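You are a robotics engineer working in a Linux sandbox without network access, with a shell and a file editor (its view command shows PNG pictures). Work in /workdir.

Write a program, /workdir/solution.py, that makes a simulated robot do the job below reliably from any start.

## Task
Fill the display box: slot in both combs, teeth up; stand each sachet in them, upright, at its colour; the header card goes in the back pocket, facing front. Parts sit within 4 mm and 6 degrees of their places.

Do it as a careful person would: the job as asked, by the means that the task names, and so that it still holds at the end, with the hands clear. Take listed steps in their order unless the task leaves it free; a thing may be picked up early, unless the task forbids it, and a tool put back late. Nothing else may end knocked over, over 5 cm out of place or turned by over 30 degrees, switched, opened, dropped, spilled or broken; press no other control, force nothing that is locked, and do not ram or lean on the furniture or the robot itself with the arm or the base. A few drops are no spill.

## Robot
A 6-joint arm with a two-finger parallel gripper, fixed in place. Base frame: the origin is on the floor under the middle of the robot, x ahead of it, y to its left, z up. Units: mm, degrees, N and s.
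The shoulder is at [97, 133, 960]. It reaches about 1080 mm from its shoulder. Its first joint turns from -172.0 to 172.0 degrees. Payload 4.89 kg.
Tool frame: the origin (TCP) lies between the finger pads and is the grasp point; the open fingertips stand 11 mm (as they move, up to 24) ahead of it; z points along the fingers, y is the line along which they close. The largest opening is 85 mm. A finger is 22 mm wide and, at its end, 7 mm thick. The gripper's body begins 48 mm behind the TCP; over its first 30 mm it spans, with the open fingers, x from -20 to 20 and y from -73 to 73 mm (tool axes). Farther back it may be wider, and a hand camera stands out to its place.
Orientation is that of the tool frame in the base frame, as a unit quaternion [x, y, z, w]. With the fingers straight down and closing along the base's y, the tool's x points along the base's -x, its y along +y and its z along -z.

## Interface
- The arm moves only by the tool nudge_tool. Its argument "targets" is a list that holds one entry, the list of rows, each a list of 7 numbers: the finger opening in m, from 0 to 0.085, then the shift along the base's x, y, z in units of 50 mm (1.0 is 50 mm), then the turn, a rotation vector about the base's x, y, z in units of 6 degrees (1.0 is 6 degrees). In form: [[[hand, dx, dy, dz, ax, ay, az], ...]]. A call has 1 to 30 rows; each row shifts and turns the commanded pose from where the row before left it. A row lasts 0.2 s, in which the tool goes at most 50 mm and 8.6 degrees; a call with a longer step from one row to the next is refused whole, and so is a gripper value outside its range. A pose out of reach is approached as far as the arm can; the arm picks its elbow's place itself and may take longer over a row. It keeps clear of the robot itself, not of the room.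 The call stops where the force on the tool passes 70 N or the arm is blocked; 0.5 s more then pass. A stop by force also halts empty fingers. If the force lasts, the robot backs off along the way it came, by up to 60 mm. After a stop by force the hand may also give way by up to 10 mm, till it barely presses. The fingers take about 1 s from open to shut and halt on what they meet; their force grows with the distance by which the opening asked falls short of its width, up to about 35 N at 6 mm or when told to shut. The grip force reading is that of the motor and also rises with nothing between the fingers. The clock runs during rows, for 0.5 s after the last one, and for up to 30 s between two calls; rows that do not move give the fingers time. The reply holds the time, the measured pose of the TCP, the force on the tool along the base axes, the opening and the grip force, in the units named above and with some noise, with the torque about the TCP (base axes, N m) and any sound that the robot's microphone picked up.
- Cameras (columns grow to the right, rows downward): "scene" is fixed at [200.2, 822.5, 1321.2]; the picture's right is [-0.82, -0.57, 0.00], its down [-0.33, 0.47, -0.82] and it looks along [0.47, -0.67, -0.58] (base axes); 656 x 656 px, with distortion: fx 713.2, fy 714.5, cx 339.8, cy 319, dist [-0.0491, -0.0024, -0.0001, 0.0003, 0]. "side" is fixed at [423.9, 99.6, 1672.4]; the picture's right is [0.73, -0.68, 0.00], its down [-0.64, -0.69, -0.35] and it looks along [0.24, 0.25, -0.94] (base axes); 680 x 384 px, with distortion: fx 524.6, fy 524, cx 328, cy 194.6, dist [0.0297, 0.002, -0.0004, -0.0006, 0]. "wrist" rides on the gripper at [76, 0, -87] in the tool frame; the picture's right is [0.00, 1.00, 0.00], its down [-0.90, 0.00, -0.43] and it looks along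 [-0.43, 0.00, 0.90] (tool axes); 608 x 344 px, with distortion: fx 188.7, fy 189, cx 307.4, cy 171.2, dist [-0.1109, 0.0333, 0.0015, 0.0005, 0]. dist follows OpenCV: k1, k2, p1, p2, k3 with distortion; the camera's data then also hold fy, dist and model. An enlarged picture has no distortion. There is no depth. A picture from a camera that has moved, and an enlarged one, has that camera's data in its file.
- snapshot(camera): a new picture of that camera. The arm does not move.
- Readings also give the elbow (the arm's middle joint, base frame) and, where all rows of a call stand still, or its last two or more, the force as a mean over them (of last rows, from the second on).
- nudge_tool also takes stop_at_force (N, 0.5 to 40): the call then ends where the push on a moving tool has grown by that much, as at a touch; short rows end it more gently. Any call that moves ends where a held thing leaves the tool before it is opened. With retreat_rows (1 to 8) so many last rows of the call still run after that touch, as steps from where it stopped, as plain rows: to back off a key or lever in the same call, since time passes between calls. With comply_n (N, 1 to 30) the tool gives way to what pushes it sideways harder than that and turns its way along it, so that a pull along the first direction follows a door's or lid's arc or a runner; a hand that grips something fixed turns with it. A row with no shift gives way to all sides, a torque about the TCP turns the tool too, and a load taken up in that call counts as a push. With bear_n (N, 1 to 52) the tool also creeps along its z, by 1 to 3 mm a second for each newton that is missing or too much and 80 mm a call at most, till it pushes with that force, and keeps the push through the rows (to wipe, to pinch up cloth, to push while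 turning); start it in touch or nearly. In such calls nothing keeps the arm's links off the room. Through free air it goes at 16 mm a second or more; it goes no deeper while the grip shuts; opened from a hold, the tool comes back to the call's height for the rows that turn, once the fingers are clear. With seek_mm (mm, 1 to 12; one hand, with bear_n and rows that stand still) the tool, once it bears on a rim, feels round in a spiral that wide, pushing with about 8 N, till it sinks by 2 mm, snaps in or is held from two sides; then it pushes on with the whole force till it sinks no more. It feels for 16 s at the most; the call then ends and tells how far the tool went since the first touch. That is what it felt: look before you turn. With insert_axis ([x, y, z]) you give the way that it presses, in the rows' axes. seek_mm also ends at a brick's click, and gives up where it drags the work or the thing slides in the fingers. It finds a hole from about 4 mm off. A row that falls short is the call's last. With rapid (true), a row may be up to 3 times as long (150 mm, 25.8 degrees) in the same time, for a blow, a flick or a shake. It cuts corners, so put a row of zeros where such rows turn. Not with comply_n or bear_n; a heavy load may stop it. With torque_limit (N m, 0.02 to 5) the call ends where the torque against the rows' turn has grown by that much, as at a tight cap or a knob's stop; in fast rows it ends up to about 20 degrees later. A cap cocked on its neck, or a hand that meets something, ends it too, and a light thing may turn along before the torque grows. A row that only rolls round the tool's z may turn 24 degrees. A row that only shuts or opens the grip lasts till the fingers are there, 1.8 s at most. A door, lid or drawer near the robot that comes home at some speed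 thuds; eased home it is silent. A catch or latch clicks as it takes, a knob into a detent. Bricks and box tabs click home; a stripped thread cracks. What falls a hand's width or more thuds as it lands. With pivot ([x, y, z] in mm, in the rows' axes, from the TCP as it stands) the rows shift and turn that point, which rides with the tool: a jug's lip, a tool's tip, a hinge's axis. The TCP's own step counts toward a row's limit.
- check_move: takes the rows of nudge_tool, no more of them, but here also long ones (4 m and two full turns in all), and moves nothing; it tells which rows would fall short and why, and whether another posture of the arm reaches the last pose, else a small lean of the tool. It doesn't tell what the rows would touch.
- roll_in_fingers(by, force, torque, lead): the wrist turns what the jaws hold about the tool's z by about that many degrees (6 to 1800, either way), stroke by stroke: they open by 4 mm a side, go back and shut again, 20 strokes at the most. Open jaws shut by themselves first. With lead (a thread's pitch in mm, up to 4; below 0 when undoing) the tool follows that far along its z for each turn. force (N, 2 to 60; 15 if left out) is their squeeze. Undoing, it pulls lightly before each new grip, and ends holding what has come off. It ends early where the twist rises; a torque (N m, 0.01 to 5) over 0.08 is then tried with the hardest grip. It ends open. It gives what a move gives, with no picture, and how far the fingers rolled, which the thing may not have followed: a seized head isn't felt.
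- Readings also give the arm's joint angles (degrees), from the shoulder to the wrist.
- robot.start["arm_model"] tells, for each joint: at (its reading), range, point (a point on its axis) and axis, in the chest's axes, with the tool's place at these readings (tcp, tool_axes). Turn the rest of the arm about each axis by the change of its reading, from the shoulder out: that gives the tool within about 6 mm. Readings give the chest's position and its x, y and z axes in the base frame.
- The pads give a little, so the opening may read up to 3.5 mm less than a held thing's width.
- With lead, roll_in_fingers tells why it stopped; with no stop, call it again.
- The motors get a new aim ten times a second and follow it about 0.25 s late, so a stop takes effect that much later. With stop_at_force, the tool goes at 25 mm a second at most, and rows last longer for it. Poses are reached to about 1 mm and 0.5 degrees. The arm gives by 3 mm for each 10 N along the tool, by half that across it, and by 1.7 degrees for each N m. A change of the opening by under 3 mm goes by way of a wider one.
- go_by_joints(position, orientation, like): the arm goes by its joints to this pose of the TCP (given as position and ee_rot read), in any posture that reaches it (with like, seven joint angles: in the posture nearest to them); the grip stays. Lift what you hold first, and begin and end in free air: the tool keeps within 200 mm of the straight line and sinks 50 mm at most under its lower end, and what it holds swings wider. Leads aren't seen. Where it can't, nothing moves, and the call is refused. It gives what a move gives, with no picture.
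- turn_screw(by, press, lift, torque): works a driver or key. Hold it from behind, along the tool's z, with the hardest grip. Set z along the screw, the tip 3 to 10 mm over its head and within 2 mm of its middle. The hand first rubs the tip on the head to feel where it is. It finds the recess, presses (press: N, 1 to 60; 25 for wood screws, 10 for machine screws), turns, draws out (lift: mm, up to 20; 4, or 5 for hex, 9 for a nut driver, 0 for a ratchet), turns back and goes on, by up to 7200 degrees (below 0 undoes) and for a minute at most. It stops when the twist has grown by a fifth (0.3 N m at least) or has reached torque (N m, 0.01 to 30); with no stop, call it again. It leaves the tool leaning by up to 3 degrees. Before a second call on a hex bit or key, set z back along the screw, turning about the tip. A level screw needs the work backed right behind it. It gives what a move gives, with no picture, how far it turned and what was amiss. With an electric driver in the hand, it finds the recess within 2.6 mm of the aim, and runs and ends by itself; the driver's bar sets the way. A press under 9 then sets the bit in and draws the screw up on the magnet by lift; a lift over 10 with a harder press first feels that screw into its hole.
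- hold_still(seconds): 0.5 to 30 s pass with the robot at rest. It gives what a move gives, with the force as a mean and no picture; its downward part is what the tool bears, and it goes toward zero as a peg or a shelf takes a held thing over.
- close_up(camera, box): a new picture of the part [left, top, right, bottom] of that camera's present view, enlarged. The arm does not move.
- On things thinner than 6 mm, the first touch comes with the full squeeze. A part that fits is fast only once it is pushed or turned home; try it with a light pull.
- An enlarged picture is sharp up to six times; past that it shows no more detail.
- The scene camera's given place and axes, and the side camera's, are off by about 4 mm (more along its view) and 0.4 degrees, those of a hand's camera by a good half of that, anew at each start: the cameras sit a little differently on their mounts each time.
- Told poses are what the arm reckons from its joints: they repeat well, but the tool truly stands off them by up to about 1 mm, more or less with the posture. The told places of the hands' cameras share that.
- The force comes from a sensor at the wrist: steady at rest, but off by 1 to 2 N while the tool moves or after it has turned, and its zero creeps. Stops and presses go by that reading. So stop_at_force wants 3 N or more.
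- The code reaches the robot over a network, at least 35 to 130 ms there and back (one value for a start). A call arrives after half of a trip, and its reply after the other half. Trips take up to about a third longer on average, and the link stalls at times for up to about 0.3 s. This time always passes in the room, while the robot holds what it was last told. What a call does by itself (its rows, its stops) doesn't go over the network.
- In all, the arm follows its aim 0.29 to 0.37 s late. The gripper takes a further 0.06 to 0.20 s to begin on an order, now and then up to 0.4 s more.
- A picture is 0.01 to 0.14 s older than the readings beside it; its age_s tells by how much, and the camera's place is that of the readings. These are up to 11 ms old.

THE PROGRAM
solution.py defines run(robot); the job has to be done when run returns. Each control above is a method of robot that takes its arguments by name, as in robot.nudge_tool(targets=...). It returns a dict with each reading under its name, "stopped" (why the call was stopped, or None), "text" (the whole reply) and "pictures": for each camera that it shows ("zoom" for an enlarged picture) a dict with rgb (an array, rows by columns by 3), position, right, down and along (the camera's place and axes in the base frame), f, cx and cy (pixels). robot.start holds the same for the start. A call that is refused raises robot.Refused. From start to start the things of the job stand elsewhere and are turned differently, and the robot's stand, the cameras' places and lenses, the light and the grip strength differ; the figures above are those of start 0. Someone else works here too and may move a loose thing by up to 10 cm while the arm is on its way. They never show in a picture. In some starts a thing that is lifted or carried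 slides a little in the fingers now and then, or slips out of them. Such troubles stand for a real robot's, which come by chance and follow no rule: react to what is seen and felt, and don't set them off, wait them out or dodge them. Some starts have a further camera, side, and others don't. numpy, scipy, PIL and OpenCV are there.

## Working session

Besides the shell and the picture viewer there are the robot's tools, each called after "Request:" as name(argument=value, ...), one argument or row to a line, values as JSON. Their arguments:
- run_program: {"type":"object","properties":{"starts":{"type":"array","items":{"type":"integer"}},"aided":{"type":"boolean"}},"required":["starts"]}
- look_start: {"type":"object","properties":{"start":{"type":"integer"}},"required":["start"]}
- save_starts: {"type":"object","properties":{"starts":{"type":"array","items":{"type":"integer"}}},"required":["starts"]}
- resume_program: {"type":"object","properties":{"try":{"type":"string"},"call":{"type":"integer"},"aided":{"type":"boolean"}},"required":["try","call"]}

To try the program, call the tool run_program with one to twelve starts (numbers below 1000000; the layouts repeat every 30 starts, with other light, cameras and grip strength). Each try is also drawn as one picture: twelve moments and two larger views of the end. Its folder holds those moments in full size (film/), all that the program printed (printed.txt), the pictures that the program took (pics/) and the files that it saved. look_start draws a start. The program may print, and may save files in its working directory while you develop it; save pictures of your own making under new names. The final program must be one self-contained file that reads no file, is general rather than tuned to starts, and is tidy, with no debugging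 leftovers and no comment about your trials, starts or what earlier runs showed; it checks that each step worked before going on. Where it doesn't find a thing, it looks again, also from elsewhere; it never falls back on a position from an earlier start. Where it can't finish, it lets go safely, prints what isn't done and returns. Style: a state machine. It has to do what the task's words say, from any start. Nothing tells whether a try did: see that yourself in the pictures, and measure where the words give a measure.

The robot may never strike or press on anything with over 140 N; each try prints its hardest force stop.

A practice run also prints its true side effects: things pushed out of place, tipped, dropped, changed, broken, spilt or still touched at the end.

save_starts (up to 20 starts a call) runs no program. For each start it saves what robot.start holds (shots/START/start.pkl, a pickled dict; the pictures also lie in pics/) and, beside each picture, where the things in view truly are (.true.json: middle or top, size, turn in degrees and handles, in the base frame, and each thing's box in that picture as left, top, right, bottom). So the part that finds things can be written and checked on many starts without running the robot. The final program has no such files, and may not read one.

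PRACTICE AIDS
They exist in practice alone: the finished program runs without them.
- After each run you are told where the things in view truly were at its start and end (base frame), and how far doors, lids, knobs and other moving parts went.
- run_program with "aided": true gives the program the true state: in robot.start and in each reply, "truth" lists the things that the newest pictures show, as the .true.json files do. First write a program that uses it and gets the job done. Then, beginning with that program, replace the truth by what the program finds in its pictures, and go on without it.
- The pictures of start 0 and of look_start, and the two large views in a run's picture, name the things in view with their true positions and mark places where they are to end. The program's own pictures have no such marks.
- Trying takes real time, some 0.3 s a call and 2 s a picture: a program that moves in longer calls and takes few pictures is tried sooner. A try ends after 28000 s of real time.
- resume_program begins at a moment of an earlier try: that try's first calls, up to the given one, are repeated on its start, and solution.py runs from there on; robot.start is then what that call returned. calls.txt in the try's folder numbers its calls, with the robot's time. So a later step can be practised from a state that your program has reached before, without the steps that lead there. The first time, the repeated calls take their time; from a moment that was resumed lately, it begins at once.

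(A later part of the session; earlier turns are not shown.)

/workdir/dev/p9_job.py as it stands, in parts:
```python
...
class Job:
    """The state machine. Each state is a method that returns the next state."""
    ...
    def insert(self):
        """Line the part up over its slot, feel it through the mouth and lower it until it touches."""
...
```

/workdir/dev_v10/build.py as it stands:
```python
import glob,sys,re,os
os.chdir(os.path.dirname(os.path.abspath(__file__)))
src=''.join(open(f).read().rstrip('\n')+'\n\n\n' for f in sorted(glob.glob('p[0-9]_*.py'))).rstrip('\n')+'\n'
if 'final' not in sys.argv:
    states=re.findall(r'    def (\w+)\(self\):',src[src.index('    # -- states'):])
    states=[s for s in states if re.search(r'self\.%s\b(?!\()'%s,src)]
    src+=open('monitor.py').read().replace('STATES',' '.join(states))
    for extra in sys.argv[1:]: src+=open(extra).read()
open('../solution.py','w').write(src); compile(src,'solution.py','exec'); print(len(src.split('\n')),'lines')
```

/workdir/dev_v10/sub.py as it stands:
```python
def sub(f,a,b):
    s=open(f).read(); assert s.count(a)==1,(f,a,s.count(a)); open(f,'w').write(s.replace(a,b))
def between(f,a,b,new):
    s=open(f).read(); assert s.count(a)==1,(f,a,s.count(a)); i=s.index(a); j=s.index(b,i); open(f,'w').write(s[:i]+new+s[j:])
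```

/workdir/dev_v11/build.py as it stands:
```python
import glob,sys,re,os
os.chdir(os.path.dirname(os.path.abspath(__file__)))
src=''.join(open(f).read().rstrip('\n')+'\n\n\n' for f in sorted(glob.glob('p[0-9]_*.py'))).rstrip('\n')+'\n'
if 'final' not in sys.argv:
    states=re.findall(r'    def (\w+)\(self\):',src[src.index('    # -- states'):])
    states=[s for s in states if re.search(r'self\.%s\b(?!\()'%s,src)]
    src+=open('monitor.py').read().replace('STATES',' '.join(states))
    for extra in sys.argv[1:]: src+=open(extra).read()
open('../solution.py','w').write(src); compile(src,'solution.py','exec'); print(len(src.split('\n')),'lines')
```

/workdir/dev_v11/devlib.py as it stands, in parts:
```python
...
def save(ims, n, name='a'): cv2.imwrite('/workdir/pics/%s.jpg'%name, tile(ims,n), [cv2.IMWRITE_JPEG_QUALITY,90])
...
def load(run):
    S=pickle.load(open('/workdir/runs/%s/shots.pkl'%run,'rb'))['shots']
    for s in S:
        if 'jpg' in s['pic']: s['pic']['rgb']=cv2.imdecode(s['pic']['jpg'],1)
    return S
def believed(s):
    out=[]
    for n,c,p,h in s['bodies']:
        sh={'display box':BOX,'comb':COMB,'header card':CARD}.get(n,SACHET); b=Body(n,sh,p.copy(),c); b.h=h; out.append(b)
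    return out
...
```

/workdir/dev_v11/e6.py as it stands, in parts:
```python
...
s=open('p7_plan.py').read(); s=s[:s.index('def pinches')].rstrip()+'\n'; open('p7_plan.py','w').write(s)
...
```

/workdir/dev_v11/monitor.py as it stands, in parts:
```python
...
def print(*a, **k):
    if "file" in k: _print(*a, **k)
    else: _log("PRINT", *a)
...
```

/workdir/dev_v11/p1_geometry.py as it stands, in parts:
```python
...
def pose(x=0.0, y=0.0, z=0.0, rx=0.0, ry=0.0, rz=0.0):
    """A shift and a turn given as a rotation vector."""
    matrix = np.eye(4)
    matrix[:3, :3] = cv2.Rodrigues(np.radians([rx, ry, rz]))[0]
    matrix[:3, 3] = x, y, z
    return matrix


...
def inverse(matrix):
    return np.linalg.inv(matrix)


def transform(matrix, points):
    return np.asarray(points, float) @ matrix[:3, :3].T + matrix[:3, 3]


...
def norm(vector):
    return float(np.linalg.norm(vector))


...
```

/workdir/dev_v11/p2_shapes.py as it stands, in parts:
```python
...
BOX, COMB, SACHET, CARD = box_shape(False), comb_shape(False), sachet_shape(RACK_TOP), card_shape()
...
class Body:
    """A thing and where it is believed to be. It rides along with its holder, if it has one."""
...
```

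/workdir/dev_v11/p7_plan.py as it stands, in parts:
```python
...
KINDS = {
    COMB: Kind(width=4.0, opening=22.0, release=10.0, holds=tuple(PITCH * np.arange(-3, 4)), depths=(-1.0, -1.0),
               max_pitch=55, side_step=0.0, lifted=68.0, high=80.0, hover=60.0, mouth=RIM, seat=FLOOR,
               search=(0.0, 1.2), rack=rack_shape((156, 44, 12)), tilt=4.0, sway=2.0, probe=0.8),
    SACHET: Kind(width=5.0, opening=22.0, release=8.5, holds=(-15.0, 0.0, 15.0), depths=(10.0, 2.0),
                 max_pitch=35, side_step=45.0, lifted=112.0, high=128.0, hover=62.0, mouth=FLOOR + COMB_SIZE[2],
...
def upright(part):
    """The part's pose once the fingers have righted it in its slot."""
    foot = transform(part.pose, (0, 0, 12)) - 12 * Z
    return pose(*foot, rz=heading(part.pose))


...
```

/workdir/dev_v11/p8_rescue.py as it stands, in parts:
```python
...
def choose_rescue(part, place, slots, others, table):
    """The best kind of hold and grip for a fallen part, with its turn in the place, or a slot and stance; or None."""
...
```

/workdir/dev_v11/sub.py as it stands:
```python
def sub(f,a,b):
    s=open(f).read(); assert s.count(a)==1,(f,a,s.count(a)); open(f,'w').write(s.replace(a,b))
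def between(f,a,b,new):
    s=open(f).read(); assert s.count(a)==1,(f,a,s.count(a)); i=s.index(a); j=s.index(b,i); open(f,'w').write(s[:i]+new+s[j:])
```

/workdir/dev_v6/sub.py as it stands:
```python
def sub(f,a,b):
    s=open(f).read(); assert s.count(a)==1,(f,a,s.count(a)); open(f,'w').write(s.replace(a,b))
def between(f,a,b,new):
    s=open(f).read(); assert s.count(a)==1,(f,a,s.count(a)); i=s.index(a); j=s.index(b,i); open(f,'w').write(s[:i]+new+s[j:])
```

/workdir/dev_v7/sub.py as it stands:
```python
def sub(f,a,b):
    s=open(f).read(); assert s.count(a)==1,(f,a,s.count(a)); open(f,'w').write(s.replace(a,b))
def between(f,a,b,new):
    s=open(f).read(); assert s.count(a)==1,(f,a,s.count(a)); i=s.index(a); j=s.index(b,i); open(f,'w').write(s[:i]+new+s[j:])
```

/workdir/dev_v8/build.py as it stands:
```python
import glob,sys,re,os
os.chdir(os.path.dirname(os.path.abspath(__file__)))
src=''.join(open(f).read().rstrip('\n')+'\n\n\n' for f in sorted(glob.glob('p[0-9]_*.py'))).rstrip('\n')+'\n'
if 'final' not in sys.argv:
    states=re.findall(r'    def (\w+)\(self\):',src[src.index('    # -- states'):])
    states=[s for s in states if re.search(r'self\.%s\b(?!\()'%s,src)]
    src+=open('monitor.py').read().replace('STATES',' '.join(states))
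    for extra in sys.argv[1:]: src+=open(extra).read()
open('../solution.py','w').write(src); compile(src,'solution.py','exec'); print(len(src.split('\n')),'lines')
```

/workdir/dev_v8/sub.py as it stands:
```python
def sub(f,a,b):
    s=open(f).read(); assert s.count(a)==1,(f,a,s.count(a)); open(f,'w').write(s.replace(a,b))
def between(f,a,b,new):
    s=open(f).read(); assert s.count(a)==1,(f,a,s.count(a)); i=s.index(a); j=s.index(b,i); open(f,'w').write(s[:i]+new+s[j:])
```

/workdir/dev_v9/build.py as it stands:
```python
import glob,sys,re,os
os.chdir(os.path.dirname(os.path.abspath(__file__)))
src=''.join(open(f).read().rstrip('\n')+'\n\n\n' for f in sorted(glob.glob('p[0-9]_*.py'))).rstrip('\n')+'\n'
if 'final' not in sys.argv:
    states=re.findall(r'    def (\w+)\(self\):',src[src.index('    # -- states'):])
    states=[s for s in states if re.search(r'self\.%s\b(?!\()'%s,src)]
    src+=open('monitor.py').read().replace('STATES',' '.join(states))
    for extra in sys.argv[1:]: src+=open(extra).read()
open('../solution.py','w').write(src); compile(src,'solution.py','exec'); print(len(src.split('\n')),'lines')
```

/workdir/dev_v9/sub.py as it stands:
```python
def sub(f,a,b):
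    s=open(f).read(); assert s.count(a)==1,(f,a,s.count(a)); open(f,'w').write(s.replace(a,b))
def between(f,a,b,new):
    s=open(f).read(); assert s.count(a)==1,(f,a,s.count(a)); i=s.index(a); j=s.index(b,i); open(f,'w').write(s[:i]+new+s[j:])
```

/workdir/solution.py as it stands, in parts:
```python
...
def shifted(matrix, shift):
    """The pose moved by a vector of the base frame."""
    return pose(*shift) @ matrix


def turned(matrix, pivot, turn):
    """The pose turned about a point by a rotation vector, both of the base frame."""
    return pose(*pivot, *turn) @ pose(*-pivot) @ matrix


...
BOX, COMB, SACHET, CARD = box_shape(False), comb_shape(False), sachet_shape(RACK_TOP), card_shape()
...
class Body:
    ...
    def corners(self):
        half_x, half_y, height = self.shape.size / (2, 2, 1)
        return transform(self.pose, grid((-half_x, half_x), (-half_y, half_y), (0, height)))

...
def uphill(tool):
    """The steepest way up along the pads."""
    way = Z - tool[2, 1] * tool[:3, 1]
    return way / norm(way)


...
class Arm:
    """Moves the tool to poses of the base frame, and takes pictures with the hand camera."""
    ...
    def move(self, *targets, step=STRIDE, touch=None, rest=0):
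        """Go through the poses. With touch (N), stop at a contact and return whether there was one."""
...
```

Request:
run_program(
  starts=[1,8,12,25,185,191],
  aided=true,
)

```text
start 1: the program ran to its end; ended at 950 s after 516 calls; force stops 0; side effects: none; picture: runs/046_start1/film.png
truly, at the start (base frame, mm): display box middle [833.0, 386.0, 748.0], turned -47.0 degrees; card comb middle [701.0, 252.0, 745.0], turned -44.0 degrees; card comb middle [726.0, 278.0, 745.0], turned -44.0 degrees; mint sachet middle [841.0, 158.0, 764.0], turned 51.0 degrees; mint sachet middle [570.0, 445.0, 764.0], turned 43.0 degrees; mint sachet middle [913.0, 99.0, 764.0], turned 51.0 degrees; chamomile sachet middle [612.0, 399.0, 764.0], turned 43.0 degrees; chamomile sachet middle [889.0, 119.0, 764.0], turned 51.0 degrees; chamomile sachet middle [549.0, 467.0, 764.0], turned 43.0 degrees; hibiscus sachet middle [865.0, 138.0, 764.0], turned 51.0 degrees; hibiscus sachet middle [591.0, 422.0, 764.0], turned 43.0 degrees; hibiscus sachet middle [634.0, 377.0, 764.0], turned 43.0 degrees; header card middle [641.0, 526.0, 791.0], turned -63.0 degrees; comb rack middle [714.0, 265.0, 728.0], turned 46.0 degrees; sachet rack middle [591.0, 422.0, 734.0], turned -47.0 degrees
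truly, at the end (base frame, mm): display box middle [830.0, 392.0, 748.0], turned -48.0 degrees; card comb middle [850.0, 409.0, 745.0], turned -48.0 degrees; card comb middle [805.0, 369.0, 745.0], turned -48.0 degrees; mint sachet middle [770.0, 453.0, 776.0], turned 42.0 degrees; mint sachet middle [784.0, 437.0, 776.0], turned 42.0 degrees; mint sachet middle [874.0, 233.0, 738.0], turned 30.0 degrees; chamomile sachet middle [827.0, 390.0, 776.0], turned 42.0 degrees; chamomile sachet middle [871.0, 237.0, 742.0], turned 28.0 degrees; chamomile sachet middle [813.0, 406.0, 776.0], turned 42.0 degrees; hibiscus sachet middle [871.0, 342.0, 776.0], turned -138.0 degrees; hibiscus sachet middle [856.0, 358.0, 776.0], turned 42.0 degrees; hibiscus sachet middle [884.0, 325.0, 776.0], turned 42.0 degrees; header card middle [875.0, 434.0, 791.0], turned -48.0 degrees; comb rack middle [713.0, 265.0, 728.0], turned 46.0 degrees; sachet rack middle [880.0, 127.0, 734.0], turned -40.0 degrees; crimping iron plug middle [1135.0, 350.0, 764.0], turned -135.0 degrees
truly, parts that move: crimping iron jaw turns from 16 (shut) to 0 (open) degrees: 16 at the start, 16 to 16 on the way, 16 at the end

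start 8: the program ran to its end; ended at 495 s after 292 calls; force stops 0; side effects: none; picture: runs/046_start8/film.png
truly, at the start (base frame, mm): display box middle [758.0, 377.0, 748.0], turned -26.0 degrees; card comb middle [628.0, 252.0, 745.0], turned -38.0 degrees; card comb middle [650.0, 281.0, 745.0], turned -38.0 degrees; mint sachet middle [836.0, 229.0, 764.0], turned 51.0 degrees; mint sachet middle [523.0, 495.0, 764.0], turned 44.0 degrees; mint sachet middle [908.0, 170.0, 764.0], turned 51.0 degrees; chamomile sachet middle [566.0, 450.0, 764.0], turned 44.0 degrees; chamomile sachet middle [884.0, 190.0, 764.0], turned 51.0 degrees; chamomile sachet middle [502.0, 517.0, 764.0], turned 44.0 degrees; hibiscus sachet middle [860.0, 209.0, 764.0], turned 51.0 degrees; hibiscus sachet middle [545.0, 472.0, 764.0], turned 44.0 degrees; hibiscus sachet middle [588.0, 427.0, 764.0], turned 44.0 degrees; header card middle [592.0, 592.0, 791.0], turned -42.0 degrees
truly, at the end (base frame, mm): display box middle [752.0, 380.0, 748.0], turned -26.0 degrees; card comb middle [764.0, 403.0, 745.0], turned -26.0 degrees; card comb middle [737.0, 349.0, 745.0], turned -26.0 degrees; mint sachet middle [724.0, 352.0, 769.0], turned 57.0 degrees; mint sachet middle [694.0, 404.0, 776.0], turned 64.0 degrees; mint sachet middle [673.0, 415.0, 776.0], turned 64.0 degrees; chamomile sachet middle [566.0, 450.0, 764.0], turned 43.0 degrees; chamomile sachet middle [885.0, 189.0, 764.0], turned 50.0 degrees; chamomile sachet middle [502.0, 517.0, 764.0], turned 43.0 degrees; hibiscus sachet middle [827.0, 339.0, 776.0], turned 64.0 degrees; hibiscus sachet middle [808.0, 349.0, 776.0], turned 64.0 degrees; hibiscus sachet middle [789.0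, 359.0, 776.0], turned 64.0 degrees; header card middle [778.0, 435.0, 791.0], turned -26.0 degrees; sachet rack middle [873.0, 199.0, 734.0], turned -40.0 degrees; comb rack middle [639.0, 267.0, 728.0], turned 52.0 degrees; crimping iron plug middle [1064.0, 350.0, 764.0], turned -135.0 degrees

start 12: the program ran to its end; ended at 506 s after 306 calls; force stops 0; side effects: none; picture: runs/046_start12/film.png
truly, at the start (base frame, mm): display box middle [810.0, 339.0, 748.0], turned -48.0 degrees; card comb middle [694.0, 248.0, 745.0], turned -53.0 degrees; card comb middle [722.0, 270.0, 745.0], turned -53.0 degrees; mint sachet middle [862.0, 186.0, 764.0], turned 38.0 degrees; mint sachet middle [574.0, 483.0, 764.0], turned 9.0 degrees; mint sachet middle [919.0, 112.0, 764.0], turned 38.0 degrees; chamomile sachet middle [584.0, 421.0, 764.0], turned 9.0 degrees; chamomile sachet middle [900.0, 137.0, 764.0], turned 38.0 degrees; chamomile sachet middle [569.0, 513.0, 764.0], turned 9.0 degrees; hibiscus sachet middle [881.0, 161.0, 764.0], turned 38.0 degrees; hibiscus sachet middle [579.0, 452.0, 764.0], turned 9.0 degrees; hibiscus sachet middle [589.0, 391.0, 764.0], turned 9.0 degrees; header card middle [648.0, 565.0, 791.0], turned -53.0 degrees; comb rack middle [708.0, 259.0, 728.0], turned 37.0 degrees; sachet rack middle [579.0, 452.0, 734.0], turned -81.0 degrees; card rack middle [647.0, 564.0, 733.0], turned 37.0 degrees
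truly, at the end (base frame, mm): display box middle [806.0, 345.0, 748.0], turned -48.0 degrees; card comb middle [826.0, 362.0, 745.0], turned -48.0 degrees; card comb middle [781.0, 321.0, 745.0], turned -47.0 degrees; mint sachet middle [775.0, 347.0, 769.0], turned 42.0 degrees; mint sachet middle [759.0, 391.0, 776.0], turned 42.0 degrees; mint sachet middle [745.0, 406.0, 776.0], turned 42.0 degrees; chamomile sachet middle [583.0, 423.0, 764.0], turned 9.0 degrees; chamomile sachet middle [904.0, 133.0, 764.0], turned 38.0 degrees; chamomile sachet middle [569.0, 515.0, 764.0], turned 9.0 degrees; hibiscus sachet middle [883.0, 159.0, 770.0], turned 38.0 degrees; hibiscus sachet middle [847.0, 295.0, 776.0], turned 42.0 degrees; hibiscus sachet middle [832.0, 311.0, 776.0], turned 42.0 degrees; header card middle [851.0, 386.0, 791.0], turned -48.0 degrees; comb rack middle [708.0, 259.0, 728.0], turned 37.0 degrees; crimping iron cord middle [879.0, 539.0, 729.0]; sachet rack middle [893.0, 146.0, 734.0], turned -52.0 degrees

start 25: the program ran to its end; ended at 848 s after 456 calls; force stops 0; side effects: none; picture: runs/046_start25/film.png
truly, at the start (base frame, mm): display box middle [736.0, 438.0, 748.0], turned -44.0 degrees; card comb middle [690.0, 277.0, 745.0], turned -36.0 degrees; card comb middle [711.0, 306.0, 745.0], turned -36.0 degrees; mint sachet middle [851.0, 329.0, 764.0], turned 30.0 degrees; mint sachet middle [491.0, 572.0, 764.0], turned 36.0 degrees; mint sachet middle [897.0, 248.0, 764.0], turned 30.0 degrees; chamomile sachet middle [527.0, 521.0, 764.0], turned 36.0 degrees; chamomile sachet middle [882.0, 275.0, 764.0], turned 30.0 degrees; chamomile sachet middle [473.0, 597.0, 764.0], turned 36.0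 degrees; hibiscus sachet middle [866.0, 302.0, 764.0], turned 30.0 degrees; hibiscus sachet middle [509.0, 547.0, 764.0], turned 36.0 degrees; hibiscus sachet middle [545.0, 496.0, 764.0], turned 36.0 degrees; header card middle [652.0, 645.0, 791.0], turned -53.0 degrees
truly, at the end (base frame, mm): display box middle [731.0, 443.0, 748.0], turned -44.0 degrees; card comb middle [707.0, 418.0, 745.0], turned -44.0 degrees; card comb middle [749.0, 462.0, 745.0], turned -44.0 degrees; mint sachet middle [697.0, 471.0, 776.0], turned 46.0 degrees; mint sachet middle [682.0, 486.0, 776.0], turned 46.0 degrees; mint sachet middle [666.0, 501.0, 776.0], turned 46.0 degrees; chamomile sachet middle [714.0, 454.0, 776.0], turned 46.0 degrees; chamomile sachet middle [743.0, 426.0, 776.0], turned 46.0 degrees; chamomile sachet middle [728.0, 441.0, 776.0], turned 46.0 degrees; hibiscus sachet middle [791.0, 379.0, 776.0], turned 46.0 degrees; hibiscus sachet middle [774.0, 396.0, 776.0], turned 46.0 degrees; hibiscus sachet middle [758.0, 411.0, 776.0], turned 46.0 degrees; header card middle [774.0, 488.0, 791.0], turned -45.0 degrees; comb rack middle [700.0, 291.0, 728.0], turned 54.0 degrees; sachet rack middle [875.0, 287.0, 734.0], turned -59.0 degrees; crimping iron plug middle [1064.0, 421.0, 764.0], turned -135.0 degrees
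truly, parts that move: crimping iron jaw turns from 16 (shut) to 0 (open) degrees: 16 at the start, 16 to 16 on the way, 16 at the end

start 185: the program ran to its end; ended at 881 s after 495 calls; force stops 0; side effects: none; picture: runs/046_start185/film.png
truly, at the start (base frame, mm): display box middle [870.0, 417.0, 748.0], turned -45.0 degrees; card comb middle [749.0, 333.0, 745.0], turned -40.0 degrees; card comb middle [772.0, 361.0, 745.0], turned -40.0 degrees; mint sachet middle [910.0, 238.0, 764.0], turned 33.0 degrees; mint sachet middle [612.0, 539.0, 764.0], turned 20.0 degrees; mint sachet middle [960.0, 159.0, 764.0], turned 33.0 degrees; chamomile sachet middle [634.0, 481.0, 764.0], turned 20.0 degrees; chamomile sachet middle [944.0, 185.0, 764.0], turned 33.0 degrees; chamomile sachet middle [601.0, 568.0, 764.0], turned 20.0 degrees; hibiscus sachet middle [927.0, 212.0, 764.0], turned 33.0 degrees; hibiscus sachet middle [623.0, 510.0, 764.0], turned 20.0 degrees; hibiscus sachet middle [645.0, 452.0, 764.0], turned 20.0 degrees; header card middle [712.0, 595.0, 791.0], turned -34.0 degrees
truly, at the end (base frame, mm): display box middle [866.0, 420.0, 748.0], turned -44.0 degrees; card comb middle [842.0, 396.0, 745.0], turned -44.0 degrees; card comb middle [884.0, 439.0, 745.0], turned -44.0 degrees; mint sachet middle [832.0, 449.0, 776.0], turned 46.0 degrees; mint sachet middle [816.0, 463.0, 776.0], turned 46.0 degrees; mint sachet middle [803.0, 477.0, 776.0], turned 46.0 degrees; chamomile sachet middle [862.0, 418.0, 776.0], turned 46.0 degrees; chamomile sachet middle [848.0, 432.0, 776.0], turned 46.0 degrees; chamomile sachet middle [879.0, 404.0, 776.0], turned 46.0 degrees; hibiscus sachet middle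 [925.0, 359.0, 776.0], turned 46.0 degrees; hibiscus sachet middle [909.0, 371.0, 776.0], turned -134.0 degrees; hibiscus sachet middle [893.0, 388.0, 776.0], turned 46.0 degrees; header card middle [907.0, 464.0, 791.0], turned -44.0 degrees; comb rack middle [760.0, 347.0, 728.0], turned 50.0 degrees; sachet rack middle [937.0, 196.0, 734.0], turned -57.0 degrees; crimping iron plug middle [1170.0, 385.0, 764.0], turned -135.0 degrees
truly, parts that move: crimping iron jaw turns from 16 (shut) to 0 (open) degrees: 16 at the start, 16 to 16 on the way, 16 at the end

start 191: the program ran to its end; ended at 754 s after 438 calls; force stops 0; side effects: none; picture: runs/046_start191/film.png
truly, at the start (base frame, mm): display box middle [789.0, 505.0, 748.0], turned -43.0 degrees; card comb middle [684.0, 357.0, 745.0], turned -39.0 degrees; card comb middle [707.0, 386.0, 745.0], turned -39.0 degrees; mint sachet middle [820.0, 284.0, 764.0], turned 35.0 degrees; mint sachet middle [540.0, 610.0, 764.0], turned 42.0 degrees; mint sachet middle [874.0, 208.0, 764.0], turned 35.0 degrees; chamomile sachet middle [582.0, 564.0, 764.0], turned 42.0 degrees; chamomile sachet middle [856.0, 234.0, 764.0], turned 35.0 degrees; chamomile sachet middle [519.0, 633.0, 764.0], turned 42.0 degrees; hibiscus sachet middle [838.0, 259.0, 764.0], turned 35.0 degrees; hibiscus sachet middle [561.0, 587.0, 764.0], turned 42.0 degrees; hibiscus sachet middle [602.0, 541.0, 764.0], turned 42.0 degrees; header card middle [649.0, 693.0, 791.0], turned -39.0 degrees; comb rack middle [696.0, 372.0, 728.0], turned 51.0 degrees; sachet rack middle [847.0, 246.0, 734.0], turned -55.0 degrees
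truly, at the end (base frame, mm): display box middle [785.0, 508.0, 748.0], turned -43.0 degrees; card comb middle [802.0, 527.0, 745.0], turned -43.0 degrees; card comb middle [761.0, 483.0, 745.0], turned -43.0 degrees; mint sachet middle [750.0, 535.0, 776.0], turned -133.0 degrees; mint sachet middle [734.0, 550.0, 776.0], turned 47.0 degrees; mint sachet middle [718.0, 564.0, 776.0], turned 47.0 degrees; chamomile sachet middle [766.0, 520.0, 776.0], turned 47.0 degrees; chamomile sachet middle [797.0, 491.0, 776.0], turned 47.0 degrees; chamomile sachet middle [781.0, 506.0, 776.0], turned 47.0 degrees; hibiscus sachet middle [844.0, 447.0, 776.0], turned 47.0 degrees; hibiscus sachet middle [829.0, 462.0, 776.0], turned 47.0 degrees; hibiscus sachet middle [813.0, 476.0, 776.0], turned 47.0 degrees; header card middle [825.0, 552.0, 791.0], turned -43.0 degrees; comb rack middle [695.0, 371.0, 728.0], turned 51.0 degrees; sachet rack middle [847.0, 247.0, 734.0], turned -54.0 degrees; crimping iron cord middle [879.0, 681.0, 729.0]
truly, parts that move: crimping iron jaw turns from 16 (shut) to 0 (open) degrees: 16 at the start, 16 to 16 on the way, 16 at the end
```

```bash
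cd /workdir; cp final_v3.py solution.py; python3 dev/rep4.py 046 | cut -c1-330; grep -c "STATE draw_box" runs/046_start*/log.txt; grep -l Traceback runs/046_start*/log.txt
```

```text
1 rel* 
    DROP F0.9(t116 l64 z-1-39 e1) Rnone rel* 
    DROP F0.1(t2 l0 z129-214 e148) F0.2(t132 l47 z-7-62 e6) rel 
    DROP F0.9(t75 l63 z7-75 e2) R85@55 F1.0(t90 l4 z5-120 e2) R22@45 rel caught_on_way_in* rel F0.1(t116 l64 z1-44 e4) F0.1(t116 l64 z1-44 e5) rel TRUE BAD
12 rel* 
    DROP F0.5(t72 l72 z38-68 e8) F0.9(t89 l89 z46-53 e1) Rnone rel* 
    DROP F0.8(t34 l34 z0-70 e1) R22@30 F0.8(t54 l54 z24-76 e1) Rnone F1.0(t90 l89 z46-53 e1) Rnone rel TRUE BAD
185 rel* caught_on_way_in* rel* 
    DROP F0.9(t90 l88 z43-53 e1) R85@55 F0.9(t90 l0 z4-119 e1) R22@45 rel* 
    DROP F0.8(t26 l20 z-1-105 e1) R22@15 rel* 
    DROP F0.9(t91 l49 z15-95 e0) R85@45 F1.0(t90 l1 z4-119 e1) R22@45 rel* TRUE ok 
191 rel* 
    DROP F0.9(t91 l52 z1-75 e1) R85@55 F0.9(t90 l3 z5-121 e2) R22@45 rel* 
    DROP F0.8(t28 l9 z11-133 e1) R22@30 rel* 
    DROP rel* header_card_caught_on_way_in rel TRUE ok 
25 rel* 
    DROP F0.9(t18 l0 z11-122 e0) R22@15 rel* 
    DROP F0.8(t33 l33 z0-70 e1) R15@30 rel* 
    DROP F0.9(t41 l13 z19-152 e0) R22@30 put_back:_is_not_between_fingers F0.9(t42 l14 z19-151 e0) R22@30 rel* TRUE ok 
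8 rel* 
    DROP F0.9(t89 l87 z44-55 e1) Rnone rel* 
    DROP F0.9(t22 l22 z0-77 e1) R22@30 rel F1.0(t89 l87 z43-56 e1) Rnone rel TRUE BAD
runs/046_start1/log.txt:0
runs/046_start12/log.txt:0
runs/046_start185/log.txt:0
runs/046_start191/log.txt:0
runs/046_start25/log.txt:0
runs/046_start8/log.txt:0
```

```bash
cd /workdir/dev; cat x_draw.py; grep -n "choose_rescue" -A1 ../dev_v10/p8_rescue.py ../dev_v10/p9_job.py | cut -c1-200; cat > /tmp/cmp.py <<'E'
import sys,os
sys.path.insert(0,sys.argv[1]); os.chdir(sys.argv[1])
from devlib import *
import inspect
for run in ('046_start8','046_start12','046_start1'):
    S=load(run); i=[k for k,s in enumerate(S) if 'seek' in s][0]
    col,centre,m=S[i]['seek']; B=believed(S[i]); part=Body('s',SACHET,m,col)
    B=[b for b in B if norm(b.pose[:3,3]-m[:3,3])>3]
    st=[s for s in S if s['tag'].startswith('approach')][0]; all0=[b for b in believed(st) if b.shape is not BOX]
    racks=[Body('rack',KINDS[b.shape].rack,upright(b)) for b in all0]
    slots=[upright(b) for b in all0 if b.shape is SACHET and all(norm(b.pose[:3,3]-o.pose[:3,3])>8 for o in B)]
    a=(part,slots,B+racks,B[0].pose[2,3])
    if choose_rescue.__code__.co_argcount==5: a=(part,np.eye(4),*a[1:])
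    r=choose_rescue(*a); print(run,len(slots),r and r[0].opening,transform(inverse(B[0].pose)@m,(0,0,40)))
E
for d in dev_v10 dev; do echo $d; python3 /tmp/cmp.py /workdir/$d 2>&1 | tail -3; done
```

```text
Job.box_too_far = lambda self: not (self.filled or self.box_drawn)
../dev_v10/p8_rescue.py:45:def choose_rescue(sachet, slots, bodies, table):
../dev_v10/p8_rescue.py-46-    """The best kind of hold, grip, slot and stance in it for a fallen sachet, or None."""
--
../dev_v10/p9_job.py:589:        plan = choose_rescue(self.part, self.free_slots(), self.bodies + self.racks(), self.box.pose[2, 3])
../dev_v10/p9_job.py-590-        if plan is None or self.handling.misses == MAX_MISSES:
dev_v10
046_start8 3 None [-11.87 -38.17  49.9 ]
046_start12 3 None [-14.14 -21.7   53.2 ]
046_start1 3 None [142.29 -77.53  18.95]
dev
046_start8 3 None [-11.87 -38.17  49.9 ]
046_start12 3 None [-14.14 -21.7   53.2 ]
046_start1 3 None [142.29 -77.53  18.95]
```

```bash
cd /workdir/dev; cat > x_draw.py <<'E'

_in_reach = Job.in_reach
Job.in_reach = lambda self, shift: _in_reach(self, shift) and not (shift == 5 and self.box.pose[1, 3] > 400)
E
cat x_comb.py x_draw.py > x_both.py; python3 build.py x_both.py
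```

```text
2040 lines
```

Request:
run_program(
  starts=[20,7,11,5],
  aided=true,
)

```text
start 20: the program ran to its end; ended at 316 s after 188 calls; force stops 0; side effects: none; picture: runs/047_start20/film.png
truly, at the start (base frame, mm): display box middle [862.0, 338.0, 748.0], turned -46.0 degrees; card comb middle [758.0, 236.0, 745.0], turned -40.0 degrees; card comb middle [781.0, 263.0, 745.0], turned -40.0 degrees; mint sachet middle [883.0, 154.0, 764.0], turned 54.0 degrees; mint sachet middle [612.0, 433.0, 764.0], turned 61.0 degrees; mint sachet middle [958.0, 100.0, 764.0], turned 54.0 degrees; chamomile sachet middle [666.0, 403.0, 764.0], turned 61.0 degrees; chamomile sachet middle [933.0, 118.0, 764.0], turned 54.0 degrees; chamomile sachet middle [585.0, 448.0, 764.0], turned 61.0 degrees; hibiscus sachet middle [908.0, 136.0, 764.0], turned 54.0 degrees; hibiscus sachet middle [639.0, 418.0, 764.0], turned 61.0 degrees; hibiscus sachet middle [693.0, 388.0, 764.0], turned 61.0 degrees; header card middle [691.0, 552.0, 791.0], turned -36.0 degrees
truly, at the end (base frame, mm): display box middle [864.0, 309.0, 758.0], turned -116.0 degrees; card comb middle [887.0, 298.0, 754.0], turned -116.0 degrees; card comb middle [758.0, 236.0, 745.0], turned -40.0 degrees; mint sachet middle [858.0, 117.0, 764.0], turned 55.0 degrees; mint sachet middle [612.0, 433.0, 764.0], turned 61.0 degrees; mint sachet middle [958.0, 100.0, 764.0], turned 54.0 degrees; chamomile sachet middle [666.0, 403.0, 764.0], turned 61.0 degrees; chamomile sachet middle [933.0, 118.0, 764.0], turned 54.0 degrees; chamomile sachet middle [585.0, 448.0, 764.0], turned 61.0 degrees; hibiscus sachet middle [908.0, 136.0, 764.0], turned 54.0 degrees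; hibiscus sachet middle [639.0, 418.0, 764.0], turned 61.0 degrees; hibiscus sachet middle [693.0, 388.0, 764.0], turned 61.0 degrees; header card middle [691.0, 552.0, 791.0], turned -36.0 degrees; comb rack middle [769.0, 249.0, 728.0], turned 50.0 degrees; sachet rack middle [920.0, 127.0, 734.0], turned -36.0 degrees; sachet rack middle [639.0, 418.0, 734.0], turned -29.0 degrees

start 7: the program ran to its end; ended at 229 s after 118 calls; force stops 0; side effects: none; picture: runs/047_start7/film.png
truly, at the start (base frame, mm): display box middle [725.0, 357.0, 748.0], turned -47.0 degrees; card comb middle [605.0, 261.0, 745.0], turned -50.0 degrees; card comb middle [633.0, 284.0, 745.0], turned -50.0 degrees; mint sachet middle [762.0, 155.0, 764.0], turned 60.0 degrees; mint sachet middle [474.0, 478.0, 764.0], turned 48.0 degrees; mint sachet middle [842.0, 108.0, 764.0], turned 60.0 degrees; chamomile sachet middle [519.0, 436.0, 764.0], turned 48.0 degrees; chamomile sachet middle [815.0, 124.0, 764.0], turned 60.0 degrees; chamomile sachet middle [451.0, 499.0, 764.0], turned 48.0 degrees; hibiscus sachet middle [789.0, 139.0, 764.0], turned 60.0 degrees; hibiscus sachet middle [497.0, 457.0, 764.0], turned 48.0 degrees; hibiscus sachet middle [542.0, 415.0, 764.0], turned 48.0 degrees; header card middle [581.0, 504.0, 791.0], turned -45.0 degrees
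truly, at the end (base frame, mm): display box middle [734.0, 370.0, 748.0], turned -46.0 degrees; card comb middle [752.0, 387.0, 745.0], turned -46.0 degrees; card comb middle [709.0, 347.0, 745.0], turned 134.0 degrees; mint sachet middle [762.0, 155.0, 764.0], turned 60.0 degrees; mint sachet middle [474.0, 478.0, 764.0], turned 48.0 degrees; mint sachet middle [842.0, 108.0, 764.0], turned 60.0 degrees; chamomile sachet middle [519.0, 436.0, 764.0], turned 48.0 degrees; chamomile sachet middle [815.0, 124.0, 764.0], turned 60.0 degrees; chamomile sachet middle [451.0, 499.0, 764.0], turned 48.0 degrees; hibiscus sachet middle [789.0, 139.0, 764.0], turned 60.0 degrees; hibiscus sachet middle [497.0, 457.0, 764.0], turned 48.0 degrees; hibiscus sachet middle [542.0, 415.0, 764.0], turned 48.0 degrees; header card middle [581.0, 504.0, 791.0], turned -45.0 degrees; comb rack middle [620.0, 273.0, 728.0], turned 40.0 degrees; card rack middle [580.0, 502.0, 733.0], turned 45.0 degrees; crimping iron cord middle [808.0, 539.0, 729.0]

start 11: the program ran to its end; ended at 176 s after 96 calls; force stops 0; side effects: none; picture: runs/047_start11/film.png
truly, at the start (base frame, mm): display box middle [789.0, 505.0, 748.0], turned -43.0 degrees; card comb middle [684.0, 357.0, 745.0], turned -39.0 degrees; card comb middle [707.0, 386.0, 745.0], turned -39.0 degrees; mint sachet middle [820.0, 284.0, 764.0], turned 35.0 degrees; mint sachet middle [540.0, 610.0, 764.0], turned 42.0 degrees; mint sachet middle [874.0, 208.0, 764.0], turned 35.0 degrees; chamomile sachet middle [582.0, 564.0, 764.0], turned 42.0 degrees; chamomile sachet middle [856.0, 234.0, 764.0], turned 35.0 degrees; chamomile sachet middle [519.0, 633.0, 764.0], turned 42.0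 degrees; hibiscus sachet middle [838.0, 259.0, 764.0], turned 35.0 degrees; hibiscus sachet middle [561.0, 587.0, 764.0], turned 42.0 degrees; hibiscus sachet middle [602.0, 541.0, 764.0], turned 42.0 degrees; header card middle [649.0, 693.0, 791.0], turned -39.0 degrees; comb rack middle [696.0, 372.0, 728.0], turned 51.0 degrees; sachet rack middle [847.0, 246.0, 734.0], turned -55.0 degrees
truly, at the end (base frame, mm): display box middle [761.0, 476.0, 748.0], turned -44.0 degrees; card comb middle [709.0, 414.0, 741.0], turned -43.0 degrees; card comb middle [779.0, 495.0, 745.0], turned -44.0 degrees; mint sachet middle [820.0, 284.0, 764.0], turned 35.0 degrees; mint sachet middle [540.0, 610.0, 764.0], turned 42.0 degrees; mint sachet middle [874.0, 208.0, 764.0], turned 35.0 degrees; chamomile sachet middle [582.0, 564.0, 764.0], turned 42.0 degrees; chamomile sachet middle [856.0, 234.0, 764.0], turned 35.0 degrees; chamomile sachet middle [519.0, 633.0, 764.0], turned 42.0 degrees; hibiscus sachet middle [838.0, 259.0, 764.0], turned 35.0 degrees; hibiscus sachet middle [561.0, 587.0, 764.0], turned 42.0 degrees; hibiscus sachet middle [602.0, 541.0, 764.0], turned 42.0 degrees; header card middle [649.0, 693.0, 791.0], turned -39.0 degrees; comb rack middle [695.0, 371.0, 728.0], turned 51.0 degrees; crimping iron cord middle [879.0, 681.0, 729.0]; card rack middle [648.0, 691.0, 733.0], turned 51.0 degrees

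start 5: the program ran to its end; ended at 210 s after 113 calls; force stops 0; side effects: none; picture: runs/047_start5/film.png
truly, at the start (base frame, mm): display box middle [870.0, 417.0, 748.0], turned -45.0 degrees; card comb middle [749.0, 333.0, 745.0], turned -40.0 degrees; card comb middle [772.0, 361.0, 745.0], turned -40.0 degrees; mint sachet middle [910.0, 238.0, 764.0], turned 33.0 degrees; mint sachet middle [612.0, 539.0, 764.0], turned 20.0 degrees; mint sachet middle [960.0, 159.0, 764.0], turned 33.0 degrees; chamomile sachet middle [634.0, 481.0, 764.0], turned 20.0 degrees; chamomile sachet middle [944.0, 185.0, 764.0], turned 33.0 degrees; chamomile sachet middle [601.0, 568.0, 764.0], turned 20.0 degrees; hibiscus sachet middle [927.0, 212.0, 764.0], turned 33.0 degrees; hibiscus sachet middle [623.0, 510.0, 764.0], turned 20.0 degrees; hibiscus sachet middle [645.0, 452.0, 764.0], turned 20.0 degrees; header card middle [712.0, 595.0, 791.0], turned -34.0 degrees
truly, at the end (base frame, mm): display box middle [859.0, 410.0, 748.0], turned -46.0 degrees; card comb middle [877.0, 427.0, 745.0], turned 134.0 degrees; card comb middle [834.0, 386.0, 745.0], turned -46.0 degrees; mint sachet middle [910.0, 238.0, 764.0], turned 33.0 degrees; mint sachet middle [612.0, 539.0, 764.0], turned 20.0 degrees; mint sachet middle [960.0, 159.0, 764.0], turned 33.0 degrees; chamomile sachet middle [634.0, 481.0, 764.0], turned 20.0 degrees; chamomile sachet middle [944.0, 185.0, 764.0], turned 33.0 degrees; chamomile sachet middle [601.0, 568.0, 764.0], turned 20.0 degrees; hibiscus sachet middle [927.0, 212.0, 764.0], turned 33.0 degrees; hibiscus sachet middle [623.0, 510.0, 764.0], turned 20.0 degrees; hibiscus sachet middle [645.0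, 452.0, 764.0], turned 20.0 degrees; header card middle [712.0, 595.0, 791.0], turned -34.0 degrees; comb rack middle [760.0, 347.0, 728.0], turned 50.0 degrees; sachet rack middle [935.0, 198.0, 734.0], turned -57.0 degrees; card rack middle [711.0, 594.0, 733.0], turned 56.0 degrees
```

```bash
cd /workdir; cp final_v3.py solution.py; for s in 20 7 11 5; do echo "== $s"; grep -E "PRINT|Error|STATE (draw|push)" runs/047_start$s/log.txt | grep -v "left the tool" | sed -e 's/PRINT //' | cut -c1-70 | head -14; done
```

```text
== 20
the comb slid in the fingers
dropped at row 2 of 4
found 0.89 [ -0.7 -48.4  47.8] yaw 134 tilt 6 lean 3 z [738. 799.] err
rescue open 22 at [-0.  0. 52.] tilt 6 direct cpu 7
follow_box: the box is not to be seen
follow_box: the box is not to be seen
follow_box: the box is not to be seen
follow_box: the box is not to be seen
follow_box: the box is not to be seen
follow_box: the box is not to be seen
combs ['back comb']
== 7
dropped at row 2 of 5
found 0.90 [ -4.1 -77.7  20.8] yaw 132 tilt 0 lean 0 z [720. 763.] err
rescue None cpu 11
the fingers have no room at the fallen comb
STATE push_box comb | front comb cpu 35
rescue open 10 at [-30.5   0.   40. ] tilt 0 direct cpu 11
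found 1.16 [ -4.5 -92.2  20.8] yaw 132 tilt 0 lean 0 z [720. 762.] err
rescue open 10 at [-30.5   0.   40. ] tilt 0 direct cpu 11
combs ['back comb', 'front comb']
== 11
STATE draw_box | None cpu 19
dropped at row 3 of 5
found 0.91 [  6.  -81.1  21. ] yaw 137 tilt 0 lean 0 z [720. 763.] err
rescue None cpu 11
the fingers have no room at the fallen comb
combs ['back comb']
== 5
STATE draw_box | None cpu 22
dropped at row 1 of 6
found 0.87 [ -21.  -109.1   37.5] yaw 139 tilt 0 lean 0 z [736. 779.] 
rescue open 10 at [-61.   0.  52.] tilt 0 direct cpu 9
combs ['back comb', 'front comb']
```

```bash
cd /workdir; awk '/PRINT dropped/{f=1} f' runs/047_start20/log.txt | grep -E "FALLEN" | cut -c1-150 | head -2; awk '/PRINT rescue/{f=1} f' runs/047_start20/log.txt | grep -v miss | cut -c1-170 | head -16; cd dev; cat > t69.py <<'E'
from devlib import *
S=load('047_start20'); i=[k for k,s in enumerate(S) if 'seek' in s][0]
ims=[]
for k in (i,i+1,i+2,i+3):
    s=S[k]; im=cv2.resize((255*(s['pic']['rgb'][...,::-1]/255)**0.8).astype(np.uint8),(480,272)); cv2.putText(im,s['tag'],(5,18),0,0.55,(0,255,255),1,cv2.LINE_AA); ims.append(im)
save(ims,2)
E
python3 t69.py
```

```text
FALLEN [-0.7 25.7 24.4] yaw 0 {'size': [207.0, 4.0, 42.0], 'yaw': -46.0, 'tilt': 0, 'foot_top_z': [724.0, 766.0]}
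FALLEN [ -1.  -48.6  47.4] yaw 0 {'size': [207.0, 4.0, 42.0], 'yaw': -46.0, 'tilt': 6, 'foot_top_z': [737.0, 798.0]}
PRINT rescue open 22 at [-0.  0. 52.] tilt 6 direct cpu 7
    #102 t180 n16 d[-51.  -40.7 -52.4] -> [824.7, 313.8, 889.1] F[-0.5, -0.4, 3.6] T[0.13, 0.12, 0.05] w22.0 q7 -119 
    #103 t184 n11 d[  1.   -4.8 -89.8] -> [825.7, 309.2, 799.1] F[0.5, 0.3, 0.0] T[-0.03, 0.07, 0.0] w22.0 q7 -120 
    #104 t186 n3 d[0. 0. 0.] -> [825.7, 309.2, 799.1] F[0.6, 0.1, 0.2] T[-0.01, 0.06, -0.01] w4.0 q7 -120 
    #105 t188 n6 d[ 1.8  1.8 44.9] -> [827.4, 311.7, 844.5] F[0.5, 0.4, -1.9] T[-0.08, 0.09, -0.01] w4.0 q7 -120 
STATE carry comb | front comb cpu 42
    #106 t195 n29 d[9.6 4.2 8.3] -> [838.1, 316.3, 852.6] F[1.0, 0.4, -3.9] T[-0.1, -0.06, -0.05] w4.0 q7 59 
    #107 shot 39 f 201
  fit comb v1 agree 0.81 colour 0.85 moved [ 0.2 -0.1  8.6  0.   0.1 -0. ] err [0.4 0.1 1.2] yaw -0.4 tilt 0/0.2
    #108 shot 40 f 247
  fit display box v1 agree 0.05 colour 0.17 moved [-0.1  0.4  0.   0.   0.  -0. ] err [-20.6  30.5 -10. ] yaw 68.6 tilt 5/0.0
STATE follow_box comb | front comb cpu 42
    #109 t200 n18 d[ 30.4  37.1 149.2] -> [868.2, 354.0, 1001.3] F[0.8, 0.1, -1.8] T[0.0, 0.02, -0.01] w4.0 q7 -29 
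    #110 shot 41 f 213
  fit display box v1 agree 0.16 colour 0.07 moved [-9.1 12.5  0.   0.   0.  -0.1] err [-29.7  42.5 -10. ] yaw 68.5 tilt 5/0.0
  fit display box v1 agree 0.28 colour 0.54 moved [-1.  -8.8  0.  -0.   0.  -6.2] err [ -0.5   2.3 -10. ] yaw 5.4 tilt 5/0.0
```

View /workdir/pics/a.jpg

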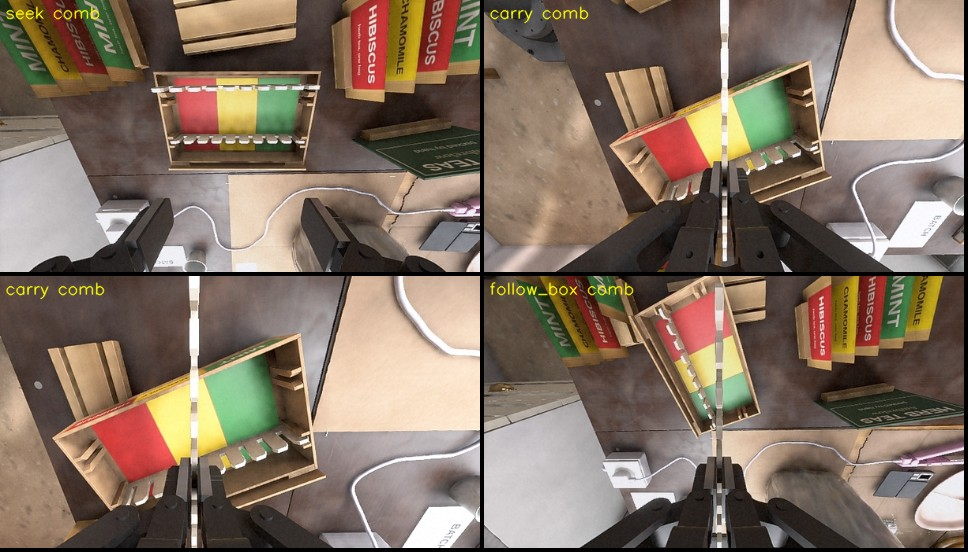

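```bash
cd /workdir; grep -nE "^ *(10[3-9]|110)\b" runs/047_start20/calls.txt | cut -c1-150; cd dev; cat > t69.py <<'E'
from devlib import *
S=load('047_start20'); m=[s for s in S if 'seek' in s][0]['seek'][2]; print(np.round(m,4).tolist())
E
python3 t69.py
```

```text
103:103 162.2 s close_up
104:104 180.0 s nudge_tool
105:105 184.3 s nudge_tool
106:106 186.4 s nudge_tool
107:107 188.3 s nudge_tool
108:108 195.0 s nudge_tool
109:109 195.1 s close_up
110:110 195.2 s close_up
[[-0.695, -0.7186, -0.0247, 826.6025], [0.7129, -0.6932, 0.106, 303.5554], [-0.0932, 0.0561, 0.9941, 747.4349], [0.0, 0.0, 0.0, 1.0]]
```

```bash
cd /workdir; cat dev/p[1-8]_*.py > solution.py; cat >> solution.py <<'E'

def run(robot):
    open("/workdir/dev/sub.py") if False else None
    start = dict(robot.start); start["pictures"] = robot.snapshot(camera="wrist")["pictures"]
    class R:
        Refused = robot.Refused
        def __getattr__(s, n): return start if n == "start" else getattr(robot, n)
    arm = Arm(R()); arm.opening = 0.0
    part = Body("comb", COMB, np.array([[-0.695, -0.7186, -0.0247, 826.6025], [0.7129, -0.6932, 0.106, 303.5554], [-0.0932, 0.0561, 0.9941, 747.4349], [0, 0, 0, 1.0]]))
    def tell(tag):
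        print(tag, [(t["name"], t["centre"], t.get("tilt")) for t in robot.snapshot(camera="wrist")["truth"] if t["name"] in ("display box", "card comb")])
    tell("gripped")
    if RAISE:
        low = min(part.corners(), key=lambda corner: corner[2])
        arm.move(turned(arm.aim, low, -RAISE * np.sign(part.pose[2, 0]) * part.pose[:3, 1]), step=3)
        tell("raised")
    arm.move(shifted(arm.aim, 45 * uphill(arm.aim)), step=8)
    tell("lifted")
RAISE = 0
E
```

```text
(no output)
```

Request:
resume_program(
  try="047_start20",
  call=106,
  aided=true,
)

```text
start 20: the program ran to its end; ended at 189 s after 4 calls; force stops 0; side effects: db comb1 is still touched; picture: runs/048_start20/film.png
truly, at the start (base frame, mm): display box middle [862.0, 338.0, 748.0], turned -46.0 degrees; card comb middle [758.0, 236.0, 745.0], turned -40.0 degrees; card comb middle [781.0, 263.0, 745.0], turned -40.0 degrees; mint sachet middle [883.0, 154.0, 764.0], turned 54.0 degrees; mint sachet middle [612.0, 433.0, 764.0], turned 61.0 degrees; mint sachet middle [958.0, 100.0, 764.0], turned 54.0 degrees; chamomile sachet middle [666.0, 403.0, 764.0], turned 61.0 degrees; chamomile sachet middle [933.0, 118.0, 764.0], turned 54.0 degrees; chamomile sachet middle [585.0, 448.0, 764.0], turned 61.0 degrees; hibiscus sachet middle [908.0, 136.0, 764.0], turned 54.0 degrees; hibiscus sachet middle [639.0, 418.0, 764.0], turned 61.0 degrees; hibiscus sachet middle [693.0, 388.0, 764.0], turned 61.0 degrees; header card middle [691.0, 552.0, 791.0], turned -36.0 degrees
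truly, at the end (base frame, mm): display box middle [860.0, 338.0, 781.0], turned -46.0 degrees; card comb middle [877.0, 355.0, 770.0], turned -46.0 degrees; card comb middle [828.0, 308.0, 813.0], turned -46.0 degrees; mint sachet middle [883.0, 154.0, 764.0], turned 54.0 degrees; mint sachet middle [612.0, 433.0, 764.0], turned 61.0 degrees; mint sachet middle [958.0, 100.0, 764.0], turned 54.0 degrees; chamomile sachet middle [666.0, 403.0, 764.0], turned 61.0 degrees; chamomile sachet middle [933.0, 118.0, 764.0], turned 54.0 degrees; chamomile sachet middle [585.0, 448.0, 764.0], turned 61.0 degrees; hibiscus sachet middle [908.0, 136.0, 764.0], turned 54.0 degrees; hibiscus sachet middle [639.0, 418.0, 764.0], turned 61.0 degrees; hibiscus sachet middle [693.0, 388.0, 764.0], turned 61.0 degrees; header card middle [691.0, 552.0, 791.0], turned -36.0 degrees; comb rack middle [769.0, 249.0, 728.0], turned 50.0 degrees; sachet rack middle [920.0, 127.0, 734.0], turned -36.0 degrees; sachet rack middle [639.0, 418.0, 734.0], turned -29.0 degrees
gripped [('display box', [862.0, 339.0, 748.0], 0), ('card comb', [880.0, 357.0, 745.0], 0), ('card comb', [826.0, 306.0, 768.0], 6)]
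lifted [('display box', [860.0, 338.0, 781.0], 15), ('card comb', [877.0, 355.0, 770.0], 16), ('card comb', [828.0, 308.0, 813.0], 6)]
```

```bash
cd /workdir; sed -i 's/^RAISE = 0/RAISE = 6/' solution.py
```

```text
(no output)
```

Request:
resume_program(
  try="047_start20",
  call=106,
  aided=true,
)

```text
start 20: the program ran to its end; ended at 190 s after 6 calls; force stops 0; side effects: db comb1 is still touched; picture: runs/049_start20/film.png
truly, at the start (base frame, mm): display box middle [862.0, 338.0, 748.0], turned -46.0 degrees; card comb middle [758.0, 236.0, 745.0], turned -40.0 degrees; card comb middle [781.0, 263.0, 745.0], turned -40.0 degrees; mint sachet middle [883.0, 154.0, 764.0], turned 54.0 degrees; mint sachet middle [612.0, 433.0, 764.0], turned 61.0 degrees; mint sachet middle [958.0, 100.0, 764.0], turned 54.0 degrees; chamomile sachet middle [666.0, 403.0, 764.0], turned 61.0 degrees; chamomile sachet middle [933.0, 118.0, 764.0], turned 54.0 degrees; chamomile sachet middle [585.0, 448.0, 764.0], turned 61.0 degrees; hibiscus sachet middle [908.0, 136.0, 764.0], turned 54.0 degrees; hibiscus sachet middle [639.0, 418.0, 764.0], turned 61.0 degrees; hibiscus sachet middle [693.0, 388.0, 764.0], turned 61.0 degrees; header card middle [691.0, 552.0, 791.0], turned -36.0 degrees
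truly, at the end (base frame, mm): display box middle [860.0, 339.0, 792.0], turned -46.0 degrees; card comb middle [878.0, 356.0, 783.0], turned -46.0 degrees; card comb middle [826.0, 311.0, 823.0], turned -45.0 degrees; mint sachet middle [883.0, 154.0, 764.0], turned 54.0 degrees; mint sachet middle [612.0, 433.0, 764.0], turned 61.0 degrees; mint sachet middle [958.0, 100.0, 764.0], turned 54.0 degrees; chamomile sachet middle [666.0, 403.0, 764.0], turned 61.0 degrees; chamomile sachet middle [933.0, 118.0, 764.0], turned 54.0 degrees; chamomile sachet middle [585.0, 448.0, 764.0], turned 61.0 degrees; hibiscus sachet middle [908.0, 136.0, 764.0], turned 54.0 degrees; hibiscus sachet middle [639.0, 418.0, 764.0], turned 61.0 degrees; hibiscus sachet middle [693.0, 388.0, 764.0], turned 61.0 degrees; header card middle [691.0, 552.0, 791.0], turned -36.0 degrees; comb rack middle [769.0, 249.0, 728.0], turned 50.0 degrees; sachet rack middle [639.0, 418.0, 734.0], turned -29.0 degrees; sachet rack middle [920.0, 127.0, 734.0], turned -36.0 degrees
gripped [('display box', [862.0, 339.0, 748.0], 0), ('card comb', [880.0, 357.0, 745.0], 0), ('card comb', [826.0, 306.0, 768.0], 6)]
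raised [('display box', [861.0, 341.0, 759.0], 6), ('card comb', [879.0, 359.0, 756.0], 6), ('card comb', [824.0, 309.0, 778.0], 12)]
lifted [('display box', [860.0, 339.0, 792.0], 15), ('card comb', [878.0, 356.0, 783.0], 17), ('card comb', [826.0, 311.0, 823.0], 12)]
```

```bash
cd /workdir; cp final_v3.py solution.py
```

```text
(no output)
```

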